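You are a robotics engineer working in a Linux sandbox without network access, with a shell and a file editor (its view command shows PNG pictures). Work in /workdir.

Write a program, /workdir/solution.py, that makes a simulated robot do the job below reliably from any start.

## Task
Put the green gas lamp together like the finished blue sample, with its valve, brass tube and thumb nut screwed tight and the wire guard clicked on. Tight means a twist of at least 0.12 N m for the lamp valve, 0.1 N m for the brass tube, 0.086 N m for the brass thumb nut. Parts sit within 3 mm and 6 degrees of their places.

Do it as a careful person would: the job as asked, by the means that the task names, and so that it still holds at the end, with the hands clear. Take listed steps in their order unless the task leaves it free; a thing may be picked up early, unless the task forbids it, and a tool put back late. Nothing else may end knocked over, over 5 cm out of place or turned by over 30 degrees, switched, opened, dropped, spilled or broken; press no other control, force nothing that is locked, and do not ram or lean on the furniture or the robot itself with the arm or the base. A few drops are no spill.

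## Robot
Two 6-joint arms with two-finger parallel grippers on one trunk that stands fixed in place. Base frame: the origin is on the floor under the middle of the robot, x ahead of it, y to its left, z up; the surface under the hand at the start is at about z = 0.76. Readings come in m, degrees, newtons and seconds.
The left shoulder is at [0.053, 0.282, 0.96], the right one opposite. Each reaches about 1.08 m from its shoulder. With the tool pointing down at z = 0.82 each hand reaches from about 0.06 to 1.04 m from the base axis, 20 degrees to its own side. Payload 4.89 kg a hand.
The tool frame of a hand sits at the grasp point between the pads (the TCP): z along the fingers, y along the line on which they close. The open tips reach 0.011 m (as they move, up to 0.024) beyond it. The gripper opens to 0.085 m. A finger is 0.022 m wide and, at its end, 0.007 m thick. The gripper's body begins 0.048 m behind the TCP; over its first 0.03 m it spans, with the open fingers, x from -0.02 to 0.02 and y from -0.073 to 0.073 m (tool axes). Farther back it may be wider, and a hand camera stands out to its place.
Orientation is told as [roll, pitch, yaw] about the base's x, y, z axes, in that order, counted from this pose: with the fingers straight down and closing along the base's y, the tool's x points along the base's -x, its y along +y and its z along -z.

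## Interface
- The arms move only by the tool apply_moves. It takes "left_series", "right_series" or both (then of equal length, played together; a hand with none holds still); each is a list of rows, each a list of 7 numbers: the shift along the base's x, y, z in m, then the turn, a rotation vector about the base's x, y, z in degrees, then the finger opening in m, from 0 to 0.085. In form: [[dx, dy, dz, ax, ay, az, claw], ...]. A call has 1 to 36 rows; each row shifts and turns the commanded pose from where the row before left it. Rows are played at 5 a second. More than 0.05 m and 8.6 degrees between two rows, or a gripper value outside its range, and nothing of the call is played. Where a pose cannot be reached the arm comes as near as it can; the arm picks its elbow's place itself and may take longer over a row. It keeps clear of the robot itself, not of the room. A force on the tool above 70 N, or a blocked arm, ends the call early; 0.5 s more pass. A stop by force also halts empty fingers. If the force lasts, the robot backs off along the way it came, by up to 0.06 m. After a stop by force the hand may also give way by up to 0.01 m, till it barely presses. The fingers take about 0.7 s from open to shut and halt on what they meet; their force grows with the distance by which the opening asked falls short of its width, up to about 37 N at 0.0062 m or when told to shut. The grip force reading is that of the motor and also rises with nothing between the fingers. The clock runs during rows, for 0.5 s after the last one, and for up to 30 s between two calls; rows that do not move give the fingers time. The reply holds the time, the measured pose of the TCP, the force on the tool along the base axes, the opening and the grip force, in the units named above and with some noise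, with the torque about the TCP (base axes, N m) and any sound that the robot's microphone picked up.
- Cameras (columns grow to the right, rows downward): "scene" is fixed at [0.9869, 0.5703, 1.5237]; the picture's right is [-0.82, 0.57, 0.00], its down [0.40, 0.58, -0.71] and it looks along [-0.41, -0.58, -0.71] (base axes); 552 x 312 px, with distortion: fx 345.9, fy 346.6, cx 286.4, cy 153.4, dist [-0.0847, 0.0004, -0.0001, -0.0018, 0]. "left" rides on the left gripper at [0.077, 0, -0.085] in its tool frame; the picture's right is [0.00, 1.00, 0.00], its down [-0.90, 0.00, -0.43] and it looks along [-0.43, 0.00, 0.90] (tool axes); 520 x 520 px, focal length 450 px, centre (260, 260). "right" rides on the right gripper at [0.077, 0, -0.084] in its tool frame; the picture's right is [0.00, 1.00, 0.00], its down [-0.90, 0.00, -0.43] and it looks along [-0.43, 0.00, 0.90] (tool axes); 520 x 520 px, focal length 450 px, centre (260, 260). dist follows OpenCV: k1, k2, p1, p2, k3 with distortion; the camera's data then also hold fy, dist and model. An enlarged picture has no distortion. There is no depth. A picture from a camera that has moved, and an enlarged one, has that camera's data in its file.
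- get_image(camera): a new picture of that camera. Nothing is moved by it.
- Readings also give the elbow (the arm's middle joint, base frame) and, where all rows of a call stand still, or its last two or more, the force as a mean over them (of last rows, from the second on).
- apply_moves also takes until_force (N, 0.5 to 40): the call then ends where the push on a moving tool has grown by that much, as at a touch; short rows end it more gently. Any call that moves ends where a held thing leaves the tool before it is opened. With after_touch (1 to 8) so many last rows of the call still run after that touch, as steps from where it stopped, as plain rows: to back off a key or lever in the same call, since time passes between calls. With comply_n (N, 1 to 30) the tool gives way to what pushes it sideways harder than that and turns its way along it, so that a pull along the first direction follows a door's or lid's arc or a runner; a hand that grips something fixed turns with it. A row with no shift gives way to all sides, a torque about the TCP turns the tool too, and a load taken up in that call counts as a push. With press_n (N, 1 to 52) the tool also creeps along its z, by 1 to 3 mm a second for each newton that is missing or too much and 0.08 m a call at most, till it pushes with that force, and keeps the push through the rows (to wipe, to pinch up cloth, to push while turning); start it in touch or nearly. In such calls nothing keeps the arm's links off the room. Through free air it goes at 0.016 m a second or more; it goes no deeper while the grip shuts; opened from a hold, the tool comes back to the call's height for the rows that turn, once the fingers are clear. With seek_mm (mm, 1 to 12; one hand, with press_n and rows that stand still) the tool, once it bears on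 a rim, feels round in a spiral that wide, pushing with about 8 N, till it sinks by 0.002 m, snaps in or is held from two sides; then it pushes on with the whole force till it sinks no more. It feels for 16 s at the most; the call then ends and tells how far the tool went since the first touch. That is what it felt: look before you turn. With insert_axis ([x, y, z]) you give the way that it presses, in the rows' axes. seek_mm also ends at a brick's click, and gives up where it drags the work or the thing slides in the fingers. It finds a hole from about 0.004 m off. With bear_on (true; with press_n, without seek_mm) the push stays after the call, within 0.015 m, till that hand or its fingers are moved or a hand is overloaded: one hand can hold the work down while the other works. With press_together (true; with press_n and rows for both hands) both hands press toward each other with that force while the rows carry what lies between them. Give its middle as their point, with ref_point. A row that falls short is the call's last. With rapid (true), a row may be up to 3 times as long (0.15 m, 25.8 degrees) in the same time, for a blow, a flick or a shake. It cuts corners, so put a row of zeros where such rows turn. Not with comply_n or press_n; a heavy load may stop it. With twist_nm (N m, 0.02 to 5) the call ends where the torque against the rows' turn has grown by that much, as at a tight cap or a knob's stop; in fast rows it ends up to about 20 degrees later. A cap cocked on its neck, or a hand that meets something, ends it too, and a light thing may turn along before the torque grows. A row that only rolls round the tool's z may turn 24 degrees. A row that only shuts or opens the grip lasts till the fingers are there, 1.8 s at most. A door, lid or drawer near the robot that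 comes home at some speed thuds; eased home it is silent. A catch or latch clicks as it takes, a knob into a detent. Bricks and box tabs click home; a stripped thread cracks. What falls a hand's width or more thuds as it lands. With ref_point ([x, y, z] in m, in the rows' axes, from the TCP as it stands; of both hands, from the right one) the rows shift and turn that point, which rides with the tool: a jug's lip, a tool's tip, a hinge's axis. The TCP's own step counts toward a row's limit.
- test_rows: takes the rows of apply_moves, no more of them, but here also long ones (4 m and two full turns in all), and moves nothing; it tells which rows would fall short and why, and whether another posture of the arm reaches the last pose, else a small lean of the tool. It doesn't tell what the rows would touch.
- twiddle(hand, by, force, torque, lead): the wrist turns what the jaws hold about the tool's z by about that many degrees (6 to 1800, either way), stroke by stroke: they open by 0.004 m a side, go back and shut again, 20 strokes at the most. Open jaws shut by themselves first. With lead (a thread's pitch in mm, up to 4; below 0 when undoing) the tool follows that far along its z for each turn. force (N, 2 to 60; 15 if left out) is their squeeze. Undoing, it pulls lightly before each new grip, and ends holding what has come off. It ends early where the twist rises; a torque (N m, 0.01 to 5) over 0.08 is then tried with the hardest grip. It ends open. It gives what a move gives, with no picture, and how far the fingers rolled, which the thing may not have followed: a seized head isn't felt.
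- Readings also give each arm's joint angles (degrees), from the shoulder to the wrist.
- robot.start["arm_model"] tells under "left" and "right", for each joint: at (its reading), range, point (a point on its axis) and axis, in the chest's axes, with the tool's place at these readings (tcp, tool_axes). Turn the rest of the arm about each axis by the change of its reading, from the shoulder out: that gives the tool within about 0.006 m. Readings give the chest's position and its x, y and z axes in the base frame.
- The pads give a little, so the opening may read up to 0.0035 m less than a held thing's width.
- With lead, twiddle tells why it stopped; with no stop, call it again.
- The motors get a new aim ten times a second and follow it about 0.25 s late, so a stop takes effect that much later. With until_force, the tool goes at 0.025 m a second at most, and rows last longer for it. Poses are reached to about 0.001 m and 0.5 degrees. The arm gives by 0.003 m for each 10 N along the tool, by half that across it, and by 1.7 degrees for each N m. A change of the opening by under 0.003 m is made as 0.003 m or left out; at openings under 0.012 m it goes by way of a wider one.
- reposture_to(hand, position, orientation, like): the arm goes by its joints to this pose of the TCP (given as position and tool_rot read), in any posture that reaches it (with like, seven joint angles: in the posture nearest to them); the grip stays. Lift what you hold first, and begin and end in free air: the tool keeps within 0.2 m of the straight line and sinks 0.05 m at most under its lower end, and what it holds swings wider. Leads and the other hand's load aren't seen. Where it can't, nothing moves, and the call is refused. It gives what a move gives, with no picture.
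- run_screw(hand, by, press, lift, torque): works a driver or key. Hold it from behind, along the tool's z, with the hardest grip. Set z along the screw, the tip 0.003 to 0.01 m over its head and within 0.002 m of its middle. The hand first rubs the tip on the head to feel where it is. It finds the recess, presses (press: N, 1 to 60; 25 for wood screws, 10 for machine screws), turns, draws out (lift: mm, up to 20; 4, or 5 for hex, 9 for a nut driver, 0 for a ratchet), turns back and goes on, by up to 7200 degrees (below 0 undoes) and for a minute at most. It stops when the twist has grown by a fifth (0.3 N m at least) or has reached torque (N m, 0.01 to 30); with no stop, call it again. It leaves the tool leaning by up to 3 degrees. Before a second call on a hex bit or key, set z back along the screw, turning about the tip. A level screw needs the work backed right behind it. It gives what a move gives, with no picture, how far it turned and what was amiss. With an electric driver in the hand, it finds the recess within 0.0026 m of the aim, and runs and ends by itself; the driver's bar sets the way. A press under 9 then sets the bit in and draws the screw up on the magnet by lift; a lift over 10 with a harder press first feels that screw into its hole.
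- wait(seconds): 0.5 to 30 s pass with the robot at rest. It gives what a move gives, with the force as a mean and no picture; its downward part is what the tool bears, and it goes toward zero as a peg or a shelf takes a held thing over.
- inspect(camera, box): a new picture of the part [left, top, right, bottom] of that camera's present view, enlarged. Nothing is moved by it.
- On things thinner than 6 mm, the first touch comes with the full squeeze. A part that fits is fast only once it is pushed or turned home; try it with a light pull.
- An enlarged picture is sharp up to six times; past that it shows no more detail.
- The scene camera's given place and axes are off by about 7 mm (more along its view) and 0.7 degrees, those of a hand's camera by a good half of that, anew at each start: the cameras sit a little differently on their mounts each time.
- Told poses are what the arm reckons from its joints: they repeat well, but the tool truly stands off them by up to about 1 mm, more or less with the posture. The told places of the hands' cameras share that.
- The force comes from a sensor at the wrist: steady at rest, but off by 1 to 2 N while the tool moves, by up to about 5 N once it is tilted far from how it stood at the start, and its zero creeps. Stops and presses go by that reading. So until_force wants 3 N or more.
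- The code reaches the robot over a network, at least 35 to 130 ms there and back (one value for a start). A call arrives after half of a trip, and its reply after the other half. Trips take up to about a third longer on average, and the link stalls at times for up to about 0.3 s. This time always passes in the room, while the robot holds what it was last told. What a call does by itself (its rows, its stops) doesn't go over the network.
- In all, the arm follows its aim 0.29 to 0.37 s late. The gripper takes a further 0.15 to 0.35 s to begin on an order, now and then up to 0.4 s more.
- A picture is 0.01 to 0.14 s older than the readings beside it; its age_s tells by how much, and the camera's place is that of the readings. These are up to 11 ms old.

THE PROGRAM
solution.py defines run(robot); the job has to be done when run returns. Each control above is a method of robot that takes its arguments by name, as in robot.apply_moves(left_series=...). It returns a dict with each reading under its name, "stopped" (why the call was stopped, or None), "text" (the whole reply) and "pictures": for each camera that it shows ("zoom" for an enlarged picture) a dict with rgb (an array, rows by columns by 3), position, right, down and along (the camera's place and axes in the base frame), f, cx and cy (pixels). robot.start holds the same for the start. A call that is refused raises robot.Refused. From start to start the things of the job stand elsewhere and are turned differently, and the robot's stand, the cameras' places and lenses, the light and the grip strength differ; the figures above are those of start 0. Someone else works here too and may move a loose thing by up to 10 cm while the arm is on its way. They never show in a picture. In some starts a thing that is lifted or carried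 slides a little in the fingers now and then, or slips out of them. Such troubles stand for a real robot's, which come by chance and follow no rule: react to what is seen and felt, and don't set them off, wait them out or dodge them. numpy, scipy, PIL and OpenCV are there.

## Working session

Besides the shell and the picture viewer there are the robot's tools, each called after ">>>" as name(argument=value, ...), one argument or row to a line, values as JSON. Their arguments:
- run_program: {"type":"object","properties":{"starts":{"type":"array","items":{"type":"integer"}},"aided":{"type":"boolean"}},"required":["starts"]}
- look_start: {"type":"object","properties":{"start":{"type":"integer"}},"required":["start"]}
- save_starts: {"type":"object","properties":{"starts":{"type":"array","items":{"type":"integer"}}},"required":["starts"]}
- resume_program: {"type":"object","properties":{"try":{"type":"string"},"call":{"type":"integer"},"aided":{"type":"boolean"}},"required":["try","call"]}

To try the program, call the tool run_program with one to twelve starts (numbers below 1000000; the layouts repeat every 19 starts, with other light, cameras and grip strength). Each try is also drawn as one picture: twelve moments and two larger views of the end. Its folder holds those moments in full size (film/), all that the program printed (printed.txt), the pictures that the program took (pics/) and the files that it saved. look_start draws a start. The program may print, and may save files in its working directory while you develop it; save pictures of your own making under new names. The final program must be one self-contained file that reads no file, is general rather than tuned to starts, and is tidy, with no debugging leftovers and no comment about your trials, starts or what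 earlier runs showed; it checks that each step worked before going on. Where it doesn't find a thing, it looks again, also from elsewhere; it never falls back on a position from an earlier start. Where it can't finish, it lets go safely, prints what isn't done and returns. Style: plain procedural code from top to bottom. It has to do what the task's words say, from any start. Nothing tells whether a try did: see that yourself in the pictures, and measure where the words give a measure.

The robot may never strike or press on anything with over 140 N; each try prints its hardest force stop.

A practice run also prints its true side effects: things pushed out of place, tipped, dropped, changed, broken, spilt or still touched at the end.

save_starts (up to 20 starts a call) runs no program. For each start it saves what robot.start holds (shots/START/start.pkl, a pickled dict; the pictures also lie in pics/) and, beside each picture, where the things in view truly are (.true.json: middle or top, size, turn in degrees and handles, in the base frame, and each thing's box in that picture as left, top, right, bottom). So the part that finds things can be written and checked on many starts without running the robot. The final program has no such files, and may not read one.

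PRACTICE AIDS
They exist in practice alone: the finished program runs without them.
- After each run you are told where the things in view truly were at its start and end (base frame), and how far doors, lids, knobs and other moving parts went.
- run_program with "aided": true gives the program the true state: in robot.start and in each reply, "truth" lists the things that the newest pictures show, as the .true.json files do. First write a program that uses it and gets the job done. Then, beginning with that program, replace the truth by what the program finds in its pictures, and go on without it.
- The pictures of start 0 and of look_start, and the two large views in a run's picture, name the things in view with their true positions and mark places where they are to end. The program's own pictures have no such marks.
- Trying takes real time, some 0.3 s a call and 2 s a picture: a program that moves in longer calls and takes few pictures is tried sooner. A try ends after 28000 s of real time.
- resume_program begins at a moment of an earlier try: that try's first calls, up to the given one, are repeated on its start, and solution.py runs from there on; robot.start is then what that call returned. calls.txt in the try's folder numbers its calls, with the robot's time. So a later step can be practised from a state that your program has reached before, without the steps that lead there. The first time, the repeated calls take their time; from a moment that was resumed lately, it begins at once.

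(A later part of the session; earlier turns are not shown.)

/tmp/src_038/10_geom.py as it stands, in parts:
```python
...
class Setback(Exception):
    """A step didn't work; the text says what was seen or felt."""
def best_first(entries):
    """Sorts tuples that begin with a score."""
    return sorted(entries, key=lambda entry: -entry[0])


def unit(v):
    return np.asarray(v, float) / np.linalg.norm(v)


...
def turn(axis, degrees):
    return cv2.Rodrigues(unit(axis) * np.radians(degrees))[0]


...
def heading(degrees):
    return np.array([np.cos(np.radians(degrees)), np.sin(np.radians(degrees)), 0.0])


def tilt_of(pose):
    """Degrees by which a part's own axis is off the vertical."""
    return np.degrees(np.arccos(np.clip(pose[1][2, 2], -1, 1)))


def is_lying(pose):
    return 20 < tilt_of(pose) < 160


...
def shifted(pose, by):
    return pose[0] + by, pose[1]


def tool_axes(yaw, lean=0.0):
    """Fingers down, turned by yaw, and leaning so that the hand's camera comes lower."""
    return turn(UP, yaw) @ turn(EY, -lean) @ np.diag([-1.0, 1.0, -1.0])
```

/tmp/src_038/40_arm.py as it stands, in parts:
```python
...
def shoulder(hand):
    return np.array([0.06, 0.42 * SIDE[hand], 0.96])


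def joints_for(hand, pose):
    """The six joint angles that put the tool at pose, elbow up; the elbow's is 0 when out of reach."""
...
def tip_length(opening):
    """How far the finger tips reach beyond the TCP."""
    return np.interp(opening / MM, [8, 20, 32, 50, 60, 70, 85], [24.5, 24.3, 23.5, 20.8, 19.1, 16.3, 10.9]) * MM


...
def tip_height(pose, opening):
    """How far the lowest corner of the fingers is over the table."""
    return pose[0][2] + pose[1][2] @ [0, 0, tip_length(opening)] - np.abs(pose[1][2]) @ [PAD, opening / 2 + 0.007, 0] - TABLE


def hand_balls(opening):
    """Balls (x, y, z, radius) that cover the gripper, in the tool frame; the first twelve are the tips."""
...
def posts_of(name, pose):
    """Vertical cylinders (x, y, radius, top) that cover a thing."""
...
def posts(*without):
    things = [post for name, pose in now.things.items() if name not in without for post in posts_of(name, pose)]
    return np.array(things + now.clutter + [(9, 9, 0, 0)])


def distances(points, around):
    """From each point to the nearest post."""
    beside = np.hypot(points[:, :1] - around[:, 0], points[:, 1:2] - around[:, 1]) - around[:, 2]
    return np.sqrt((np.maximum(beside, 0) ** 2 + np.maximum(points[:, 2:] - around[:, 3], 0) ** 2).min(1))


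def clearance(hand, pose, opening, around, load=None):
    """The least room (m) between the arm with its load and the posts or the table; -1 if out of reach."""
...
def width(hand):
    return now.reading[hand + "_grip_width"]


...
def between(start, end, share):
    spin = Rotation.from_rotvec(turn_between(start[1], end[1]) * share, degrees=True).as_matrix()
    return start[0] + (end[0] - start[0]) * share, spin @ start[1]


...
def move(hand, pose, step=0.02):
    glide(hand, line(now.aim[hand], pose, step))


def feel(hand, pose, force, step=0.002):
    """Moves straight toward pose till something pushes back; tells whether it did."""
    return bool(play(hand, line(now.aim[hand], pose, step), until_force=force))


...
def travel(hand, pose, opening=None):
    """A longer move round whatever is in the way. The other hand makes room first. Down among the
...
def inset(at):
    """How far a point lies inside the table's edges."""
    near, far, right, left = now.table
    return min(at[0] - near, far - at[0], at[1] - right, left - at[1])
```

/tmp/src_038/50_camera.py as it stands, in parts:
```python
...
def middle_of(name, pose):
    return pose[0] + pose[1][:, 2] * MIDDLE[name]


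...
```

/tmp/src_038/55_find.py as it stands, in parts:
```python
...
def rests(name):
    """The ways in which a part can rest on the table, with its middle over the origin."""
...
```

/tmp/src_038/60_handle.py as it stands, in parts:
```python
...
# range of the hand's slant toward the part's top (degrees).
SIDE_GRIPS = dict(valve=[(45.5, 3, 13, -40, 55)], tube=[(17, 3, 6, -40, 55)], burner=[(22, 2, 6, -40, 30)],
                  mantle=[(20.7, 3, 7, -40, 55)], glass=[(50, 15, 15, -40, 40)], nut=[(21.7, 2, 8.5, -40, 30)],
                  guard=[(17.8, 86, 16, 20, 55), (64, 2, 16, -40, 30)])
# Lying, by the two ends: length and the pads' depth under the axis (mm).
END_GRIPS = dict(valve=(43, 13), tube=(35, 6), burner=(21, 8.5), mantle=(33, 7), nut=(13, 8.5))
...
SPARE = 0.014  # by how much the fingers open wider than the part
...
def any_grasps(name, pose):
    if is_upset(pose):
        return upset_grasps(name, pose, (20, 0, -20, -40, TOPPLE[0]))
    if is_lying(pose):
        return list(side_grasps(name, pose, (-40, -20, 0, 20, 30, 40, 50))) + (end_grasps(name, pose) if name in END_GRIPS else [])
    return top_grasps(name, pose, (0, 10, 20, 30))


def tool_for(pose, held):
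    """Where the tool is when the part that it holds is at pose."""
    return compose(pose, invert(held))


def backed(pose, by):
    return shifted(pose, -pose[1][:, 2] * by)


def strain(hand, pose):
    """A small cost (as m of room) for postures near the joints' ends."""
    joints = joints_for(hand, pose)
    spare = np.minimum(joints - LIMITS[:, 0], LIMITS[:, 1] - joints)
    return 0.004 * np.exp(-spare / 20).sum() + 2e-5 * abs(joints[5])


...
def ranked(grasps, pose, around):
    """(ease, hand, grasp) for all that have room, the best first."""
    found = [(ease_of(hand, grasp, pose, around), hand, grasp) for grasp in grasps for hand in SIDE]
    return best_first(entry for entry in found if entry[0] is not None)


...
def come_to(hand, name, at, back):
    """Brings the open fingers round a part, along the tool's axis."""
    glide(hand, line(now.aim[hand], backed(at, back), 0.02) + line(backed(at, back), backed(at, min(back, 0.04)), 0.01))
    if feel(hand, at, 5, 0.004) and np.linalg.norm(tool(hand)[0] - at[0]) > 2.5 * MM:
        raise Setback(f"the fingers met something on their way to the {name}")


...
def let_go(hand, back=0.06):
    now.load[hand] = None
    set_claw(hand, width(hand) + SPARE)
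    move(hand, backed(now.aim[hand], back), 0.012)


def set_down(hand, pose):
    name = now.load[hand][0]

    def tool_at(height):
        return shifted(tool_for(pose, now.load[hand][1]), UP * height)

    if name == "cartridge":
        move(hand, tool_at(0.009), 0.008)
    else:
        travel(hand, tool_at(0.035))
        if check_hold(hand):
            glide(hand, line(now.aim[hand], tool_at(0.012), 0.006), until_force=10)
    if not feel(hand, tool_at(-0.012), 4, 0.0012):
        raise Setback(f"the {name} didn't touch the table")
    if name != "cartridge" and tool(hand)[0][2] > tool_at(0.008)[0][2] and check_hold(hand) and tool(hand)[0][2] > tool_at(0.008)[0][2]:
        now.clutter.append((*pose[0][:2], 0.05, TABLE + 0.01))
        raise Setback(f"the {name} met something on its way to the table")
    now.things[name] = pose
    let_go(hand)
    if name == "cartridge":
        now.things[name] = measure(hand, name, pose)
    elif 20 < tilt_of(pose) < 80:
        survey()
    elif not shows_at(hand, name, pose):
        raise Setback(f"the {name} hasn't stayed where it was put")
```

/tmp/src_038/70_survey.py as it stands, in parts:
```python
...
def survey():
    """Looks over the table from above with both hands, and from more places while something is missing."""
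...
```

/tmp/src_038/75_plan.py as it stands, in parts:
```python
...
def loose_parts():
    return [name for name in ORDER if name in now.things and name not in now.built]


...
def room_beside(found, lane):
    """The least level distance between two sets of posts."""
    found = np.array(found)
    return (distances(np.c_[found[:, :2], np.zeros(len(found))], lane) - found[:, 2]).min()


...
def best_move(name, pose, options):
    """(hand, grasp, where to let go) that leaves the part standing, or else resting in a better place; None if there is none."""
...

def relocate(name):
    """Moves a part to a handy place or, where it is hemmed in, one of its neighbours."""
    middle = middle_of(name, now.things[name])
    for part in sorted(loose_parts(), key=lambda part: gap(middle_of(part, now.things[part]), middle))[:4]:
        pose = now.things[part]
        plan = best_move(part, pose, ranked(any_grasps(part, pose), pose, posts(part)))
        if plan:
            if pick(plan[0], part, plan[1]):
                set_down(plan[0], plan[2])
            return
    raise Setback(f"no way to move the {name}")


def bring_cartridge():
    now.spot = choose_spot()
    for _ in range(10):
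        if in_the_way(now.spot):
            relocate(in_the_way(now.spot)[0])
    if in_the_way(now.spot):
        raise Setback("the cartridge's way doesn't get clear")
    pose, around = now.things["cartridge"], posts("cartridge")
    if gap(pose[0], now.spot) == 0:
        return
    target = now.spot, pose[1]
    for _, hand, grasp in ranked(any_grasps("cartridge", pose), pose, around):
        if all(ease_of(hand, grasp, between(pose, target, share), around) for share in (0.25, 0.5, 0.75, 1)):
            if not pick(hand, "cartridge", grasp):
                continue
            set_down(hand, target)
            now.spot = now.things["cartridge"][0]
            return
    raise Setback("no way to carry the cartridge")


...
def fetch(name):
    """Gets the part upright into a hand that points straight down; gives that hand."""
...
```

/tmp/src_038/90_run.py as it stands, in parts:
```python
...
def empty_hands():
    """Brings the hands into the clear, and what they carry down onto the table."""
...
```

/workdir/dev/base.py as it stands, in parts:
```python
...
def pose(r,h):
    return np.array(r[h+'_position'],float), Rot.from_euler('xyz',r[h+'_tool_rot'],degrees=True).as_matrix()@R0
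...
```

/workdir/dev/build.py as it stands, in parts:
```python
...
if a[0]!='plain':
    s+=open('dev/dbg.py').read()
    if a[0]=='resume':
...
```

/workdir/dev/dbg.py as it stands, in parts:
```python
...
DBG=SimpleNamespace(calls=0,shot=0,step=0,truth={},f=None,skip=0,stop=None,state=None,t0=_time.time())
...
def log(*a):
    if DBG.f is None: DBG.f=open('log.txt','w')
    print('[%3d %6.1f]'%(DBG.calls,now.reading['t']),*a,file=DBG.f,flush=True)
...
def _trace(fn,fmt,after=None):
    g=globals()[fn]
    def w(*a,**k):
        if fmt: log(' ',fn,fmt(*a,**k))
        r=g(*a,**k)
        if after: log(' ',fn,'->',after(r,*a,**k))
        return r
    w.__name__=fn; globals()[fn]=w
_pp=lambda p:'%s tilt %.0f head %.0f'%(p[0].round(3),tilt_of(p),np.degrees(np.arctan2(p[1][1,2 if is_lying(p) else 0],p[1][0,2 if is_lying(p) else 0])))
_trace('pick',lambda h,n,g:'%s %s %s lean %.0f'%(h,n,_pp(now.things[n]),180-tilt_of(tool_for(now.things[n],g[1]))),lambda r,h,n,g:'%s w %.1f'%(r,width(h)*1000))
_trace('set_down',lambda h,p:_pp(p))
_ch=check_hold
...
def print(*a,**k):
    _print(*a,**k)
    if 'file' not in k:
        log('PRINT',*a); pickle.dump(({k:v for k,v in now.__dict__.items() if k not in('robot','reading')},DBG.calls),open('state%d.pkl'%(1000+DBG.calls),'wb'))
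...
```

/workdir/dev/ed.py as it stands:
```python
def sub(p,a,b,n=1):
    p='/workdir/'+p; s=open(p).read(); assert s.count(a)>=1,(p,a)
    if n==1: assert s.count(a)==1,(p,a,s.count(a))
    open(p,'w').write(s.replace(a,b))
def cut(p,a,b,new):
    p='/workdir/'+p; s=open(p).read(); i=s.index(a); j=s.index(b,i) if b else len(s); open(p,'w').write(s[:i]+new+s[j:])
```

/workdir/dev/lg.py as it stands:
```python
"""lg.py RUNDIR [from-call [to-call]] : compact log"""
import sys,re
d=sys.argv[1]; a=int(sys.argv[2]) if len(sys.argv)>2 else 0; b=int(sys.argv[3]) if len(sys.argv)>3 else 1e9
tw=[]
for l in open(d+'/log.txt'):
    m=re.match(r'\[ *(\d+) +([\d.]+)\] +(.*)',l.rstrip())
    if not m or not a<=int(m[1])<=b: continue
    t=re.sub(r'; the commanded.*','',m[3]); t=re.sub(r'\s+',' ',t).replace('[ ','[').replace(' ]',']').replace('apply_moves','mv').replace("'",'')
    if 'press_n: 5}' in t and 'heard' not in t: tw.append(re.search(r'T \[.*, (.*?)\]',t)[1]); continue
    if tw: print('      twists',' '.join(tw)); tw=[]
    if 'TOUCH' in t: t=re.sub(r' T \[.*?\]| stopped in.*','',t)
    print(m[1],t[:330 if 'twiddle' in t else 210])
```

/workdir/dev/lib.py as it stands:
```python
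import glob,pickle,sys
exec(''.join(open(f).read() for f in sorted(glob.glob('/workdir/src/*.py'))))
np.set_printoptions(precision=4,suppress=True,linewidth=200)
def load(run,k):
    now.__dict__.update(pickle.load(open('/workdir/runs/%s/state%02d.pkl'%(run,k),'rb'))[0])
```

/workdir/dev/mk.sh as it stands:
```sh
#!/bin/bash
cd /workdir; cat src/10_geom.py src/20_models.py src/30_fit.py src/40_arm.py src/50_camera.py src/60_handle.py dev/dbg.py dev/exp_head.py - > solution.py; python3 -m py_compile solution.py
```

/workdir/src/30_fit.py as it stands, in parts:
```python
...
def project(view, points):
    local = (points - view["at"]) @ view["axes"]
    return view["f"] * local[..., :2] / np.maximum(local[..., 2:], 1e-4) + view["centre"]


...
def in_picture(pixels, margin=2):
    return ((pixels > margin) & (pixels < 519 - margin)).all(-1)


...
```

```bash
cd /workdir && cat > /tmp/an.py <<'E'
exec(open('/workdir/dev/lib.py').read())
load('038_start65',19)
n='mantle'; pose=now.things[n]; around=posts(n)
print(pose[0],pose[1][:,2], now.things['sample'][0], len(now.clutter), [c for c in np.round(now.clutter,3).tolist() if gap(c,pose[0])<.16][:30])
res=[]
for g in any_grasps(n,pose):
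    for h in SIDE:
        at=tool_for(pose,g[1]); r=[clearance(h,o,g[0]+SPARE,around) for o in (at,backed(at,.07),shifted(at,UP*.04))]
        res.append((min(r),h,np.round(r,3),at[1][:,2].round(2),at[1][:,0].round(2),g[0],joints_for(h,at).round(0)))
for e in best_first(res)[:10]: print(e)
E
python3 /tmp/an.py; cat dev/cover.py
```

```text
[ 0.9341 -0.2668  0.7695] [-0.0502  0.9974  0.0515] [ 0.8958 -0.3385  0.76  ] 78 [[1.02, -0.305, 0.012, 0.77], [1.035, -0.32, 0.012, 0.78], [1.035, -0.305, 0.012, 0.79], [1.05, -0.32, 0.012, 0.79], [1.05, -0.305, 0.012, 0.83], [1.05, -0.29, 0.012, 0.83], [1.065, -0.32, 0.012, 0.83], [1.065, -0.305, 0.012, 0.97], [1.065, -0.29, 0.012, 0.97], [1.065, -0.275, 0.012, 0.77], [1.065, -0.23, 0.012, 0.77], [1.065, -0.215, 0.012, 0.77], [1.08, -0.32, 0.012, 0.96], [1.08, -0.305, 0.012, 0.97], [1.08, -0.29, 0.012, 0.96], [1.08, -0.23, 0.012, 0.85], [1.08, -0.215, 0.012, 0.85]]
(np.float64(-0.010663811631481106), 'right', array([-0.011,  0.   ,  0.002]), array([-0.  ,  0.05, -1.  ]), array([-0.05,  1.  ,  0.05]), 0.0207, array([  1.,  68.,  34., 103.,  87.,  88.]))
(np.float64(-0.018171608420575112), 'right', array([-0.018, -0.006, -0.006]), array([-0.,  0., -1.]), array([-1.  , -0.05,  0.  ]), np.float64(0.033), array([  2.,  69.,  33., 102.,  90.,  -1.]))
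(np.float64(-0.019), 'right', array([-0.019, -0.019, -0.019]), array([ 0.26,  0.01, -0.97]), array([-0.96, -0.05, -0.26]), np.float64(0.033), array([  2.,  60.,  56., 131.,  90.,  -1.]))
(np.float64(-0.019), 'right', array([-0.019, -0.013, -0.019]), array([ 0.5 ,  0.03, -0.87]), array([-0.86, -0.04, -0.5 ]), np.float64(0.033), array([  2.,  57.,  70., 158.,  90.,  -1.]))
(np.float64(-0.019), 'right', array([-0.019, -0.008, -0.019]), array([ 0.71,  0.04, -0.71]), array([-0.71, -0.04, -0.71]), np.float64(0.033), array([  2.,  59.,  79., 183.,  90.,  -0.]))
(np.float64(-0.019), 'right', array([-0.019, -0.008, -0.017]), array([ 0.82,  0.04, -0.57]), array([-0.57, -0.03, -0.82]), np.float64(0.033), array([  2.,  62.,  81., 198.,  89.,  -0.]))
(np.float64(-0.01900515761468863), 'right', array([-0.019, -0.019, -0.019]), array([-0.  ,  0.05, -1.  ]), array([ 0.05, -1.  , -0.05]), 0.0207, array([  1.,  68.,  34., 103.,  87., -92.]))
(np.float64(-0.0205082608177761), 'right', array([-0.021,  0.014, -0.002]), array([ 0.01, -0.29, -0.96]), array([ 0.05, -0.95,  0.29]), 0.0207, array([  7.,  73.,  26.,  98., 107., -85.]))
(np.float64(-0.0205082608177761), 'right', array([-0.021,  0.03 ,  0.008]), array([ 0.01, -0.29, -0.96]), array([-0.05,  0.95, -0.29]), 0.0207, array([  7.,  73.,  26.,  98., 107.,  95.]))
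(np.float64(-0.038752358937732476), 'right', array([-0.039, -0.021, -0.039]), array([-0.03,  0.68, -0.73]), array([ 0.04, -0.73, -0.68]), 0.0207, array([ -10.,   70.,   37.,   96.,   48., -107.]))
"""cover.py RUN K name [n] : random rests near the lamp; can the planner get the part standing & handy?"""
exec(open('/workdir/dev/lib.py').read())
import time
run,k,name=sys.argv[1],int(sys.argv[2]),sys.argv[3]; n=int(sys.argv[4]) if len(sys.argv)>4 else 40
mode=sys.argv[5] if len(sys.argv)>5 else 'lying'
rng=np.random.default_rng(1); load(run,k); base=dict(now.things); lamp=base['cartridge'][0]; ok=0; t0=time.time(); bad=[]; moves=[]
ways=[w for w in rests(name) if (is_lying(w) if mode=='lying' else tilt_of(w)>160 if mode=='inv' else tilt_of(w)<20)]
done=0
while done<n:
    now.things=dict(base); w=ways[rng.integers(len(ways))]; a=rng.uniform(0,360); r=rng.uniform(.07,.2)
    R=turn(UP,rng.uniform(0,360)); pose=(R@w[0]+(lamp+heading(a)*r)*[1,1,0],R@w[1])
    if room_beside(posts_of(name,pose),posts(name))<0.001 or inset(middle_of(name,pose))<0.015: continue
    done+=1; now.things[name]=pose; good=False
    for i in range(5):
        p=now.things[name]
        if tilt_of(p)<20 and ranked(top_grasps(name,p),p,posts(name)): good=True; break
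        plan=plan_move(name) if 'plan_move' in globals() else best_move(name,p,ranked(any_grasps(name,p),p,posts(name)))
        if not plan: break
        t=plan[2]
        if 20<tilt_of(t)<80: t=(middle_of(name,t)*[1,1,0]+UP*TABLE,np.eye(3))
        now.things[name]=t
    ok+=good; moves.append(i)
    if not good: bad.append((round(r*1000),round(a),round(np.degrees(np.arctan2(pose[1][1,2],pose[1][0,2]))-a)%360,round(room_beside(posts_of(name,pose),np.array([q for o in base if o!=name for q in posts_of(o,base[o])]))*1000),i,len(ranked(any_grasps(name,p),p,posts(name)))))
print(name,mode,ok,'/',n,'moves',np.bincount(moves),'%.1fs each'%((time.time()-t0)/n)); print(' (r,angle,rel heading,gap,i,grasps)',sorted(bad))
```

```bash
cd /workdir && cat > solution.py <<'E'
def run(robot):
    for k in range(8):
        r=robot.get_image(camera='scene')
        print([(t['centre'],t['tilt']) for t in r['truth'] if t['name']=='gas mantle'],end=' ')
        robot.wait(seconds=1.5)
E
sed -n '392,399p' runs/038_start66/calls.txt; grep -n "nut" runs/038_start66/log.txt | head -5 | sed 's/ sample.*| nut/ nut/; s/ \+/ /g' | cut -c1-140
```

```text
392 1005.4 s apply_moves
393 1010.6 s apply_moves
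394 1010.7 s inspect
395 1011.1 s inspect
396 1014.3 s apply_moves
397 1019.8 s apply_moves
398 1021.1 s apply_moves
399 1023.2 s apply_moves
2:[ 10 23.0] table [ 0.59 1.155 -0.65 0.445] nut [ 687 -328] err 3 | tube [ 739 -152] L err 4 | guard [705 -49] L err 5 | glass [681 278] er
9:[ 20 80.8] o001 sighting nut [ 0.6869 -0.3291 0.7586] d [-0.1 -1. -1.4] [-0. 0. 0.] m 0.95 cpu 0.3 true [0.686, -0.331, 0.766] tilt 0
10:[ 23 88.2] o002 sighting nut [ 0.6869 -0.3294 0.7591] d [ 0. -0.3 -0.9] [0. 0. 0.] m 0.95 cpu 0.3 true [0.686, -0.331, 0.766] tilt 0
11:[ 25 93.0] o003 sighting nut [ 0.6856 -0.3305 0.7597] d [-0.8 -0.8 -0.3] [-0. 0. 0.] m 0.92 cpu 0.3 true [0.686, -0.331, 0.766] tilt 0
12:[ 27 96.1] o004 sighting nut [ 0.6867 -0.331 0.7609] d [ 0.1 -0.3 0.9] [-0. 0. 0.] m 0.86 cpu 0.3 true [0.686, -0.331, 0.766] tilt 0
```

>>> resume_program(
  try="runs/038_start66",
  call=394,
  aided=true,
)

```text
start 66: the program ran to its end; ended at 1028 s after 16 calls; force stops 0; side effects: wj hood is still touched; picture: runs/042_start66/film.png
truly, at the start (base frame, m): green gas cartridge middle [0.868, 0.035, 0.811], turned 175.0 degrees; glass holder middle [0.782, 0.327, 0.767], turned -62.0 degrees; clay burner middle [0.864, -0.116, 0.77], turned 103.0 degrees; gas mantle middle [0.644, -0.178, 0.776], turned -162.0 degrees; lamp glass middle [0.68, 0.278, 0.799], turned 16.0 degrees; green lamp hood middle [0.847, 0.212, 0.771], turned -73.0 degrees; lamp valve middle [0.715, -0.258, 0.774], turned 136.0 degrees; brass tube middle [0.739, -0.156, 0.768], turned -117.0 degrees; wire guard middle [0.701, -0.052, 0.786], turned -134.0 degrees; brass thumb nut middle [0.686, -0.331, 0.766], turned -178.0 degrees
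truly, at the end (base frame, m): green gas cartridge middle [0.758, -0.013, 0.811], turned 171.0 degrees; glass holder middle [0.761, 0.002, 0.898], turned -38.0 degrees; clay burner middle [0.761, 0.002, 0.93], turned 85.0 degrees; gas mantle middle [0.76, 0.002, 0.946], turned 134.0 degrees; lamp glass middle [0.762, 0.001, 0.932], turned 76.0 degrees; green lamp hood middle [0.787, 0.049, 1.032], turned -13.0 degrees; lamp valve middle [0.764, 0.007, 0.878], turned 145.0 degrees; brass tube middle [0.76, 0.002, 0.911], turned -107.0 degrees; wire guard middle [0.761, 0.002, 0.95], turned 105.0 degrees; brass thumb nut middle [0.626, -0.292, 0.766], turned -176.0 degrees; marmalade jar middle [1.03, 0.0, 0.822], turned -90.0 degrees; finished blue gas lamp middle [0.86, -0.24, 0.887], turned -90.0 degrees; salt shaker middle [1.04, -0.12, 0.804], turned 90.0 degrees; pepper mill middle [1.02, -0.2, 0.85], turned 90.0 degrees; butter dish lid middle [1.06, 0.22, 0.804], turned 100.0 degrees; dial middle [0.92, 0.37, 0.808], turned to 0.0 degrees (shut 0.0, open 355.0)
truly, parts that move: dial turns from 0 (shut) to 355 (open) degrees: 0 at the start, 0 to 0 on the way, 0 at the end
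[([0.76, 0.002, 0.946], 0)] [([0.76, 0.002, 0.946], 0)] [([0.76, 0.002, 0.946], 0)] [([0.76, 0.002, 0.946], 0)] [([0.76, 0.002, 0.946], 0)] [([0.76, 0.002, 0.946], 0)] [([0.76, 0.002, 0.946], 0)] [([0.76, 0.002, 0.946], 0)]
```

```bash
cd /workdir && grep "table \[" runs/038_start66/log.txt | sed 's/ sample.*| nut/ nut/; s/ \+/ /g' | cut -c1-90; grep -n "pick .* nut\|set_down" runs/038_start66/log.txt | cut -c1-100; cat > solution.py <<'E'
import numpy as np
def run(robot):
    r=robot.wait(seconds=.5); at=np.array(r['left_position'])
    def go(to,n,**k):
        nonlocal at
        d=(np.array(to)-at)/n; r=robot.apply_moves(left_series=[[*d,0,0,0,0.0]]*n,**k); at=np.array(to)
        t=robot.get_image(camera='scene')['truth']
        print(r['left_position'],r['left_ft_force'][2],r['stopped'] and 'stop',[(t['centre'],t['tilt']) for t in t if t['name']=='gas mantle'])
        return r['stopped']
    go([.7609,.0019,1.0574],3); go([.7609,.0019,1.0474],2)
    for z in (1.04,1.032,1.024,1.008):
        if go([.7609,.0019,z],int((at[2]-z)/.0015)+1,until_force=4): break
E
```

```text
[ 10 23.0] table [ 0.59 1.155 -0.65 0.445] nut [ 687 -328] err 3 | tube [ 739 -152] L err 
[ 88 235.3] table [ 0.59 1.155 -0.655 0.445] nut [ 627 -291] err 1 | guard [703 -51] L err
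48:[ 98  290.0]   set_down [0.66 0.16 0.76] tilt 0 head -150
58:[113  321.7]   set_down [0.76 0.   0.76] tilt 0 head 24
78:[128  361.1]   set_down [ 0.686 -0.36   0.776] tilt 90 head -15
88:[143  397.4]   set_down [ 0.705 -0.365  0.76 ] tilt 0 head 60
138:[228  614.6]   set_down [ 0.72 -0.2   0.76] tilt 0 head 60
176:[292  775.1]   set_down [ 0.705 -0.245  0.76 ] tilt 0 head 30
252:[400 1023.2]   pick right nut [ 0.627 -0.291  0.76 ] tilt 0 head 0 lean 0
```

>>> resume_program(
  try="runs/038_start66",
  call=394,
  aided=true,
)

```text
start 66: the program ran to its end; ended at 1023 s after 13 calls; force stops 0; side effects: wj hood is still touched; picture: runs/043_start66/film.png
truly, at the start (base frame, m): green gas cartridge middle [0.868, 0.035, 0.811], turned 175.0 degrees; glass holder middle [0.782, 0.327, 0.767], turned -62.0 degrees; clay burner middle [0.864, -0.116, 0.77], turned 103.0 degrees; gas mantle middle [0.644, -0.178, 0.776], turned -162.0 degrees; lamp glass middle [0.68, 0.278, 0.799], turned 16.0 degrees; green lamp hood middle [0.847, 0.212, 0.771], turned -73.0 degrees; lamp valve middle [0.715, -0.258, 0.774], turned 136.0 degrees; brass tube middle [0.739, -0.156, 0.768], turned -117.0 degrees; wire guard middle [0.701, -0.052, 0.786], turned -134.0 degrees; brass thumb nut middle [0.686, -0.331, 0.766], turned -178.0 degrees
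truly, at the end (base frame, m): green gas cartridge middle [0.758, -0.013, 0.811], turned 171.0 degrees; glass holder middle [0.761, 0.002, 0.898], turned -38.0 degrees; clay burner middle [0.761, 0.002, 0.93], turned 85.0 degrees; gas mantle middle [0.76, 0.002, 0.946], turned 134.0 degrees; lamp glass middle [0.762, 0.001, 0.932], turned 76.0 degrees; green lamp hood middle [0.76, 0.001, 0.991], turned -10.0 degrees; lamp valve middle [0.764, 0.007, 0.878], turned 145.0 degrees; brass tube middle [0.76, 0.002, 0.911], turned -107.0 degrees; wire guard middle [0.761, 0.002, 0.95], turned 105.0 degrees; brass thumb nut middle [0.626, -0.292, 0.766], turned -176.0 degrees; finished blue gas lamp middle [0.86, -0.24, 0.887], turned -90.0 degrees; marmalade jar middle [1.03, 0.0, 0.822], turned -90.0 degrees; salt shaker middle [1.04, -0.12, 0.804], turned 90.0 degrees; pepper mill middle [1.02, -0.2, 0.85], turned 90.0 degrees; butter dish lid middle [1.06, 0.22, 0.804], turned 100.0 degrees; butter dish middle [1.06, 0.22, 0.768], turned 100.0 degrees
truly, parts that move: dial turns from 0 (shut) to 355 (open) degrees: 0 at the start, 0 to 0 on the way, 0 at the end
[0.7606, 0.0012, 1.0574] -0.5 None [([0.76, 0.002, 0.946], 0)]
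[0.7606, 0.0013, 1.0479] -0.1 None [([0.76, 0.002, 0.946], 0)]
[0.761, 0.0012, 1.0402] -0.2 None [([0.76, 0.002, 0.946], 0)]
[0.761, 0.0014, 1.0326] -0.3 None [([0.76, 0.002, 0.946], 0)]
[0.7608, 0.0013, 1.0242] -0.5 None [([0.76, 0.002, 0.946], 0)]
[0.7607, 0.0013, 1.0159] 0.2 stop [([0.76, 0.002, 0.946], 0)]
```

```bash
cd /workdir && cat > solution.py <<'E'
import numpy as np
def run(robot):
    r=robot.start; at=np.array(r['left_position'])
    def show():
        t=robot.get_image(camera='scene')['truth']
        print(r['t'],r['left_position'],r['left_ft_force'][2],[(t['centre'],t['tilt']) for t in t if t['name']=='gas mantle'])
    show()
    for k in range(3):
        r=robot.apply_moves(left_series=[[0,0,-.0015,0,0,0,0]]*27,until_force=4); show()
        r=robot.apply_moves(left_series=[[0,0,.005,0,0,0,0]]*2); show()
E
```

```text
(no output)
```

>>> resume_program(
  try="runs/038_start66",
  call=396,
  aided=true,
)

```text
start 66: the program ran to its end; ended at 1029 s after 13 calls; force stops 0; side effects: wj hood is still touched; picture: runs/044_start66/film.png
truly, at the start (base frame, m): green gas cartridge middle [0.868, 0.035, 0.811], turned 175.0 degrees; glass holder middle [0.782, 0.327, 0.767], turned -62.0 degrees; clay burner middle [0.864, -0.116, 0.77], turned 103.0 degrees; gas mantle middle [0.644, -0.178, 0.776], turned -162.0 degrees; lamp glass middle [0.68, 0.278, 0.799], turned 16.0 degrees; green lamp hood middle [0.847, 0.212, 0.771], turned -73.0 degrees; lamp valve middle [0.715, -0.258, 0.774], turned 136.0 degrees; brass tube middle [0.739, -0.156, 0.768], turned -117.0 degrees; wire guard middle [0.701, -0.052, 0.786], turned -134.0 degrees; brass thumb nut middle [0.686, -0.331, 0.766], turned -178.0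 degrees
truly, at the end (base frame, m): green gas cartridge middle [0.758, -0.013, 0.811], turned 171.0 degrees; glass holder middle [0.761, 0.002, 0.898], turned -38.0 degrees; clay burner middle [0.761, 0.002, 0.93], turned 85.0 degrees; gas mantle middle [0.76, 0.002, 0.946], turned 134.0 degrees; lamp glass middle [0.762, 0.001, 0.932], turned 76.0 degrees; green lamp hood middle [0.76, 0.001, 1.0], turned -10.0 degrees; lamp valve middle [0.764, 0.007, 0.878], turned 145.0 degrees; brass tube middle [0.76, 0.002, 0.911], turned -107.0 degrees; wire guard middle [0.761, 0.002, 0.95], turned 105.0 degrees; brass thumb nut middle [0.626, -0.292, 0.766], turned -176.0 degrees; finished blue gas lamp middle [0.86, -0.24, 0.887], turned -90.0 degrees; marmalade jar middle [1.03, 0.0, 0.822], turned -90.0 degrees; pepper mill middle [1.02, -0.2, 0.85], turned 90.0 degrees; salt shaker middle [1.04, -0.12, 0.804], turned 90.0 degrees; butter dish lid middle [1.06, 0.22, 0.804], turned 100.0 degrees
truly, parts that move: dial turns from 0 (shut) to 355 (open) degrees: 0 at the start, 0 to 0 on the way, 0 at the end
1014.3 [0.7605, 0.0011, 1.0471] -0.2 [([0.76, 0.002, 0.946], 0)]
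1019.8 [0.7605, 0.0013, 1.0156] 0.5 [([0.76, 0.002, 0.946], 0)]
1021.0 [0.7605, 0.0011, 1.0254] -0.8 [([0.76, 0.002, 0.946], 0)]
1023.6 [0.7606, 0.0012, 1.0155] 0.7 [([0.76, 0.002, 0.946], 0)]
1024.8 [0.7609, 0.0014, 1.0256] -0.9 [([0.76, 0.002, 0.946], 0)]
1027.4 [0.7605, 0.0015, 1.0158] 0.4 [([0.76, 0.002, 0.946], 0)]
1028.6 [0.7604, 0.0016, 1.0252] -1.3 [([0.76, 0.002, 0.946], 0)]
```

```bash
cd /workdir
PYTHONPATH=dev python3 - <<'E'
from ed import *
p='src/60_handle.py'
sub(p,"""SIDE_GRIPS = dict(valve=[(45.5, 3, 13, -40, 55)], tube=[(17, 3, 6, -40, 55)], burner=[(22, 2, 6, -40, 30)],
                  mantle=[(20.7, 3, 7, -40, 55)], glass=[(50, 15, 15, -40, 40)], nut=[(21.7, 2, 8.5, -40, 30)],
                  guard=[(17.8, 86, 16, 20, 55), (64, 2, 16, -40, 30)])""",
"""SIDE_GRIPS = dict(valve=[(45.5, 3, 13, -40, 55)], tube=[(17, 3, 6, -40, 55)], burner=[(22, 2, 6, -40, 30)],
                  mantle=[(20.7, 3, 7, -40, 55), (20.7, 17, 7, -40, 55)], glass=[(50, 15, 15, -40, 40), (50, 45, 15, -40, 40)],
                  guard=[(17.8, 82.5, 11, 20, 30), (17.8, 82.5, 16, 40, 55), (64, 2, 16, -40, 30)],
                  nut=[(21.7, 2, 8.5, -40, 30)])""")
sub(p,"""def set_down(hand, pose):""",'''def lower_and_let_go(hand):
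    """Puts down a part right where it is, however it hangs in the fingers."""
    feel(hand, shifted(now.aim[hand], -UP * max(tip_height(now.aim[hand], width(hand) + SPARE) - 0.003, 0)), 4)
    let_go(hand)


def set_down(hand, pose):''')
sub(p,"""        raise Setback(f"the {name} didn't touch the table")
""","""        lower_and_let_go(hand)
        raise Setback(f"the {name} didn't touch the table where it should have")
""")
p='src/75_plan.py'
cut(p,"def relocate(name):","def bring_cartridge",'''def plan_move(name, *without):
    pose = now.things[name]
    return best_move(name, pose, ranked(any_grasps(name, pose), pose, posts(name, *without)))


def pushers(name, way, length):
    """(room, hand, start) for shut fingers that push the part that far along the table."""
    middle, own = middle_of(name, now.things[name]), np.array(posts_of(name, now.things[name]))
    behind = middle - way * (((middle[:2] - own[:, :2]) @ way[:2] + own[:, 2]).max() + 0.016)
    everything, others = posts(), posts(name)
    for hand, yaw, lean in product(SIDE, range(-180, 180, 30), (-50, -25, 0, 25, 50)):
        axes = tool_axes(yaw, lean)
        start = behind - axes[:, 2] * tip_length(0), axes
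        start, room = shifted(start, UP * (0.002 - tip_height(start, 0))), 0.01
        for pose, around in [(backed(start, by), everything) for by in (0, 0.03, 0.06)] + \\
                            [(shifted(start, way * by), others) for by in np.linspace(0.02, length + 0.01, 4)]:
            room = min(room, clearance(hand, pose, 0, around)) if room > 0 else room
        if room > 0:
            yield room - strain(hand, start), hand, start


def plan_push(name):
    """(hand, start, end) of the push after which the part has the most room to be taken; None if there is none."""
    pose, around, options = now.things[name], posts(name), []
    own = np.array(posts_of(name, pose))
    for angle, length in product(range(0, 360, 20), (0.04, 0.07, 0.1)):
        way = heading(angle)
        moved, lane = shifted(pose, way * length), np.vstack([own + [*way[:2] * by, 0, 0] for by in np.arange(0.01, length, 0.01)])
        if room_beside(lane, around) > min(room_beside(own, around), 0.004) - 0.003 and inset(middle_of(name, moved)) > 0.04:
            eases = [ease for ease, *_ in ranked(list(any_grasps(name, moved))[::1 if is_lying(pose) else 5], moved, around)]
            merit = min(len(eases), 10) + 50 * min(room_beside(posts_of(name, moved), around), 0.06) - 20 * length
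            options.append((merit + now.chance.uniform(0, 2), way, length))
    for _, way, length in best_first(options):
        for _, hand, start in best_first(pushers(name, way, length)):
            return hand, start, shifted(start, way * (length + 0.01))
    return None


def push(hand, name, start, end):
    travel(hand, backed(start, 0.06), 0.004)
    come_to(hand, name, start, 0.06)
    feel(hand, end, 6, 0.003)
    move(hand, between(now.aim[hand], start, 0.1))
    move(hand, backed(now.aim[hand], 0.04), 0.01)
    survey()


def relocate(name):
    """Moves a part to a handy place. If it is hemmed in, a neighbour is moved instead, or it is pushed out."""
    own = np.array(posts_of(name, now.things[name]))
    near = [part for part in loose_parts() if part != name and room_beside(posts_of(part, now.things[part]), own) < 0.05]
    part, plan = name, plan_move(name)
    if not plan and near and plan_move(name, *near):
        near.sort(key=lambda part: room_beside(posts_of(part, now.things[part]), own))
        part, plan = next(((part, plan) for part, plan in zip(near, map(plan_move, near)) if plan), (name, None))
    if plan:
        if pick(plan[0], part, plan[1]):
            set_down(plan[0], plan[2])
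        return
    plan = plan_push(name)
    if not plan:
        raise Setback(f"no way to move the {name}")
    push(plan[0], name, *plan[1:])


''')
E
cat > dev/cover.py <<'E'
"""cover.py RUN K name [n] [lying|standing|inv] [lamp|sample|any] : random rests; can the planner get the part standing & handy?"""
exec(open('/workdir/dev/lib.py').read())
import time
a_=sys.argv[1:]+[None]*3; run,k,name=a_[0],int(a_[1]),a_[2]; n=int(a_[3] or 40); mode=a_[4] or 'lying'; where=a_[5] or 'lamp'
rng=np.random.default_rng(1); load(run,k); base=dict(now.things); lamp=base['sample' if where=='sample' else 'cartridge'][0]; ok=0; t0=time.time(); bad=[]; moves=[]; npush=0
ways_=[w for w in rests(name) if (is_lying(w) if mode=='lying' else tilt_of(w)>160 if mode=='inv' else tilt_of(w)<20)]
done=0; L=[]
def pick(h,p,g): now.cur=p; return True
def set_down(h,t):
    p=now.cur; L.append('m' if p==name else 'n')
    now.things[p]=(middle_of(p,t)*[1,1,0]+UP*TABLE,np.eye(3)) if 20<tilt_of(t)<80 else t
def push(h,p,s,e):
    L.append('P'); by=(e[0]-s[0]); now.things[p]=shifted(now.things[p],by-unit(by)*.01)
while done<n:
    now.things=dict(base); w=ways_[rng.integers(len(ways_))]; a=rng.uniform(0,360); r=rng.uniform(.065,.3 if where=='any' else .14)
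    R=turn(UP,rng.uniform(0,360)); pose=(R@w[0]+(lamp+heading(a)*r)*[1,1,0],R@w[1])
    if room_beside(posts_of(name,pose),posts(name))<0.0 or inset(middle_of(name,pose))<0.015: continue
    done+=1; now.things[name]=pose; L.clear()
    try: fetch(name); ok+=1; moves.append(''.join(L) or '-')
    except Setback as e: bad.append((round(r*1000),round(a),round(np.degrees(np.arctan2(pose[1][1,2],pose[1][0,2]))-a)%360,round(1000*min(gap(middle_of(name,pose),shoulder(h)) for h in SIDE)),''.join(L)))
import collections
print(run,name,mode,where,ok,'/',n,dict(collections.Counter(moves)),'%.1fs each'%((time.time()-t0)/n)); print(' (r,angle,rel heading,reach,did)',sorted(bad))
E
nproc; (python3 dev/cover.py 038_start63 23 nut 30 lying lamp & python3 dev/cover.py 038_start65 19 mantle 30 lying sample & python3 dev/cover.py 038_start63 22 hood 20 inv lamp & python3 dev/cover.py 038_start61 17 tube 30 lying lamp & wait)
```

```text
2
038_start63 hood inv lamp 20 / 20 {'m': 10, 'Pmm': 1, 'mm': 9} 2.1s each
 (r,angle,rel heading,reach,did) []
038_start63 nut lying lamp 27 / 30 {'mm': 14, 'm': 10, 'Pmm': 2, 'Pm': 1} 1.9s each
 (r,angle,rel heading,reach,did) [(75, 163, 2, 747, ''), (76, 342, 79, 849, ''), (79, 289, 241, 785, '')]
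038_start65 mantle lying sample 26 / 30 {'mm': 12, 'm': 10, 'Pmm': 2, 'Pm': 1, 'PPPmm': 1} 2.6s each
 (r,angle,rel heading,reach,did) [(84, 88, 59, 856, 'P'), (85, 73, 297, 875, 'P'), (86, 73, 80, 876, 'P'), (122, 356, 114, 960, '')]
038_start61 tube lying lamp 29 / 30 {'m': 13, 'mm': 15, 'Pmm': 1} 2.6s each
 (r,angle,rel heading,reach,did) [(79, 289, 21, 786, '')]
```

```bash
cd /workdir && PYTHONPATH=dev python3 - <<'E'
from ed import *
p='src/75_plan.py'
sub(p,"""        if room_beside(lane, around) > min(room_beside(own, around), 0.004) - 0.003 and inset(middle_of(name, moved)) > 0.04:
            eases = [ease for ease, *_ in ranked(list(any_grasps(name, moved))[::1 if is_lying(pose) else 5], moved, around)]
            merit = min(len(eases), 10) + 50 * min(room_beside(posts_of(name, moved), around), 0.06) - 20 * length
            options.append((merit + now.chance.uniform(0, 2), way, length))
""","""        edge = inset(middle_of(name, moved))
        if room_beside(lane, around) > min(room_beside(own, around), 0.004) - 0.003 and edge > 0.02:
            grasps = ranked(list(any_grasps(name, moved))[::1 if is_lying(pose) else 5], moved, around)
            merit = min(len(grasps), 10) + 50 * min(room_beside(posts_of(name, moved), around), 0.06) + 200 * min(edge, 0.06)
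            options.append((merit - 20 * length + now.chance.uniform(0, 2), way, length))
""")
s=open('dev/dbg.py').read()
s=s.replace("_trace('set_down',","_trace('push',lambda h,n,a,b:'%s %s %s by %s lean %.0f'%(h,n,_pp(now.things[n]),((b[0]-a[0])*1000).round(),180-tilt_of(a)),lambda r,h,n,a,b:_pp(now.things[n]) if n in now.things else 'lost')\n_trace('set_down',",1)
open('dev/dbg.py','w').write(s)
E
cat > exp/push.py <<'E'

_persist2=persist
def persist(step,*a):
    _persist2(step,*a)
    if DBG.step==19:
        for name in ('nut','guard','hood','glass'):
            try:
                plan=plan_push(name)
                if plan: push(plan[0],name,*plan[1:])
                else: log('no push',name)
            except Setback as e: log('PUSH failed',e); empty_hands()
        raise Setback('debug stop')
E
python3 dev/build.py resume runs/038_start65 19 extra=exp/push.py
```

```text
resume at call 362
1945 lines
```

>>> resume_program(
  try="runs/038_start65",
  call=362,
  aided=true,
)

```text
start 65: the program ran to its end; ended at 1307 s after 92 calls; force stops 0; side effects: none; picture: runs/045_start65/film.png
truly, at the start (base frame, m): green gas cartridge middle [0.81, -0.06, 0.811], turned 46.0 degrees; glass holder middle [0.698, 0.185, 0.767], turned 85.0 degrees; clay burner middle [0.65, -0.137, 0.77], turned -29.0 degrees; gas mantle middle [0.81, -0.22, 0.776], turned 69.0 degrees; lamp glass middle [0.819, 0.098, 0.799], turned 156.0 degrees; green lamp hood middle [0.957, 0.124, 0.771], turned 165.0 degrees; lamp valve middle [0.749, -0.238, 0.774], turned -47.0 degrees; brass tube middle [0.758, -0.329, 0.768], turned -78.0 degrees; wire guard middle [0.787, 0.219, 0.786], turned 88.0 degrees; brass thumb nut middle [0.712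, -0.363, 0.766], turned 28.0 degrees; finished blue gas lamp middle [0.91, -0.34, 0.887], turned -90.0 degrees; dial middle [0.97, 0.27, 0.808], turned to 0.0 degrees (shut 0.0, open 355.0); kitchen timer middle [0.97, 0.27, 0.777], turned -110.0 degrees
truly, at the end (base frame, m): green gas cartridge middle [0.739, -0.009, 0.811], turned 45.0 degrees; glass holder middle [0.75, -0.019, 0.898], turned 130.0 degrees; clay burner middle [0.75, -0.02, 0.93], turned -24.0 degrees; gas mantle middle [0.996, -0.268, 0.77], turned -15.0 degrees; lamp glass middle [0.819, 0.098, 0.799], turned 156.0 degrees; green lamp hood middle [0.957, 0.124, 0.771], turned 165.0 degrees; brass tube middle [0.75, -0.02, 0.911], turned -17.0 degrees; wire guard middle [0.787, 0.219, 0.786], turned 88.0 degrees; brass thumb nut middle [0.712, -0.363, 0.766], turned 28.0 degrees
truly, parts that move: dial turns from 0 (shut) to 355 (open) degrees: 0 at the start, 0 to 0 on the way, 0 at the end
Setback: no way to move the mantle.
Setback: no way to move the mantle.
Setback: no way to move the mantle.
Setback: no way to move the mantle.
Setback: no way to move the mantle.
Setback: no way to move the mantle.
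Giving up: too many setbacks.
Not done: mantle, glass, guard, hood, nut.
```

```bash
cd /workdir && d=$(ls -d runs/*_start65 | tail -1); python3 dev/lg.py $d | grep -v "shows_at .* True\|pick ->" | sed 's/ sample.*cartridge[^|]*|//' | cut -c1-190; python3 dev/build.py resume runs/038_start57 5 stop=6
```

```text
362 STEP 19 mount (mantle,) real 721
362 put_on mantle
362 push right mantle [0.934 -0.267 0.77] tilt 87 head 93 by [47. -17. 0.] lean 50
367 feel False left [0.21 -0.31 -0.47]
368 feel False left [0.02 0.09 -0.07]
381 table [0.635 1.155 -0.655 0.345] valve [751 -20] err 6 | holder [751 -20] err 1 | tube [751 -20] err 1 | burner [751 -20] err 1 | hood [957 123] err 1 | mantle [966 -26
381 push -> [0.964 -0.278 0.769] tilt 87 head 85
381 push right mantle [0.964 -0.278 0.769] tilt 87 head 85 by [38. 32. 0.] lean 50
387 feel False left [-0.05 0.57 0.63]
388 feel False left [0.64 0.43 0.33]
400 table [0.64 1.155 -0.655 0.345] valve [751 -20] err 7 | holder [751 -20] err 1 | tube [751 -20] err 1 | burner [751 -20] err 1 | hood [957 124] err 1 | mantle [998 -268
400 push -> [0.994 -0.285 0.769] tilt 87 head 77
400 PRINT Setback: no way to move the mantle.
400 empty_hands
410 table [0.64 1.155 -0.655 0.345] valve [751 -20] err 6 | holder [751 -20] err 1 | tube [751 -20] err 1 | burner [751 -20] err 1 | hood [957 124] err 0 | mantle [998 -268
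410 put_on mantle
410 PRINT Setback: no way to move the mantle.
410 empty_hands
420 table [0.64 1.155 -0.525 0.345] valve [751 -20] err 6 | holder [751 -20] err 1 | tube [751 -20] err 1 | burner [751 -20] err 1 | hood [958 123] err 1 | mantle [998 -269
420 put_on mantle
420 PRINT Setback: no way to move the mantle.
420 empty_hands
430 table [0.64 1.155 -0.675 0.345] valve [751 -19] err 7 | holder [751 -19] err 1 | tube [751 -19] err 2 | burner [751 -19] err 2 | hood [956 124] err 1 | mantle [998 -26
430 put_on mantle
430 PRINT Setback: no way to move the mantle.
430 empty_hands
440 table [0.63 1.155 -0.72 0.345] valve [750 -20] err 6 | holder [750 -20] err 1 | tube [750 -20] err 0 | burner [750 -20] err 0 | hood [957 124] err 0 | mantle [997 -269
440 put_on mantle
440 PRINT Setback: no way to move the mantle.
440 empty_hands
450 table [0.63 1.155 -0.635 0.345] valve [750 -20] err 6 | holder [750 -20] err 1 | tube [750 -20] err 0 | burner [750 -20] err 0 | hood [957 123] err 1 | mantle [997 -268
450 put_on mantle
450 PRINT Setback: no way to move the mantle.
450 PRINT Giving up: too many setbacks.
450 empty_hands
452 PRINT Not done: mantle, glass, guard, hood, nut.
453 FINAL holder [0 0 0] t0 | burner [0 -1 32] t0 | mantle [246 -249 -128] t86 | glass [69 117 -99] t0 | hood [207 143 -127] t0 | valve(old) [0 -7 -20] t0 | tube [0 -1 13] t0 | guard [37 238
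453 END real 1102
resume at call 88
1934 lines
```

```bash
cd /workdir && cat > /tmp/an.py <<'E'
exec(open('/workdir/dev/lib.py').read())
load('038_start65',19)
views=pickle.load(open('runs/038_start65/survey4.pkl','rb'))[0]
n='mantle'; pose=now.things[n]; ims=[]
for v in views:
    im=v['rgb'][:,:,::-1].copy(); c=project(v,middle_of(n,pose))
    if not in_picture(c,10): continue
    im=cv2.resize(im,None,fx=3,fy=3,interpolation=cv2.INTER_CUBIC)
    for x,y,r,top in posts_of('sample',now.things['sample'])+posts_of(n,pose):
        for p in project(v,np.array([np.array([x,y,top])+heading(a)*r for a in range(0,360,10)])): cv2.circle(im,tuple((p*3+1).astype(int)),1,(0,255,255),-1)
    im=np.pad(im,((300,300),(300,300),(0,0))); x,y=(c*3).astype(int)+300; ims.append(im[y-300:y+300,x-300:x+300])
cv2.imwrite('pics/m.png',np.hstack(ims))
around=posts(n); res=[]
for g in any_grasps(n,pose):
    for h in SIDE:
        at=tool_for(pose,g[1]); r=[clearance(h,o,g[0]+SPARE,around) for o in (at,backed(at,.07),shifted(at,UP*.04))]
        B=hand_balls(g[0]+SPARE); d=distances(B[:,:3]@at[1].T+at[0],around)-B[:,3]
        res.append((min(r),h,np.round(r,3),at[1][:,2].round(2),at[1][:,0].round(2),B[d.argmin()].round(3),d.min().round(3)))
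for e in best_first(res)[:5]: print(e)
E
python3 /tmp/an.py
```

```text
(np.float64(-0.009661259440773722), 'right', array([-0.01 ,  0.013,  0.014]), array([-0.  ,  0.05, -1.  ]), array([-0.05,  1.  ,  0.05]), array([ 0.   ,  0.   , -0.216,  0.043]), np.float64(0.012))
(np.float64(-0.010663811631481106), 'right', array([-0.011,  0.   ,  0.002]), array([-0.  ,  0.05, -1.  ]), array([-0.05,  1.  ,  0.05]), array([ 0.   ,  0.   , -0.216,  0.043]), np.float64(-0.0))
(np.float64(-0.018171608420575112), 'right', array([-0.018, -0.006, -0.006]), array([-0.,  0., -1.]), array([-1.  , -0.05,  0.  ]), array([ 0.   , -0.044, -0.043,  0.019]), np.float64(-0.018))
(np.float64(-0.018505625530770144), 'right', array([-0.018, -0.019, -0.018]), array([-0.  ,  0.05, -1.  ]), array([ 0.05, -1.  , -0.05]), array([ 0.081,  0.   , -0.099,  0.02 ]), np.float64(-0.018))
(np.float64(-0.019), 'right', array([-0.019, -0.019, -0.019]), array([ 0.26,  0.01, -0.97]), array([-0.96, -0.05, -0.26]), array([ 0.   , -0.044, -0.043,  0.019]), np.float64(-0.019))
```

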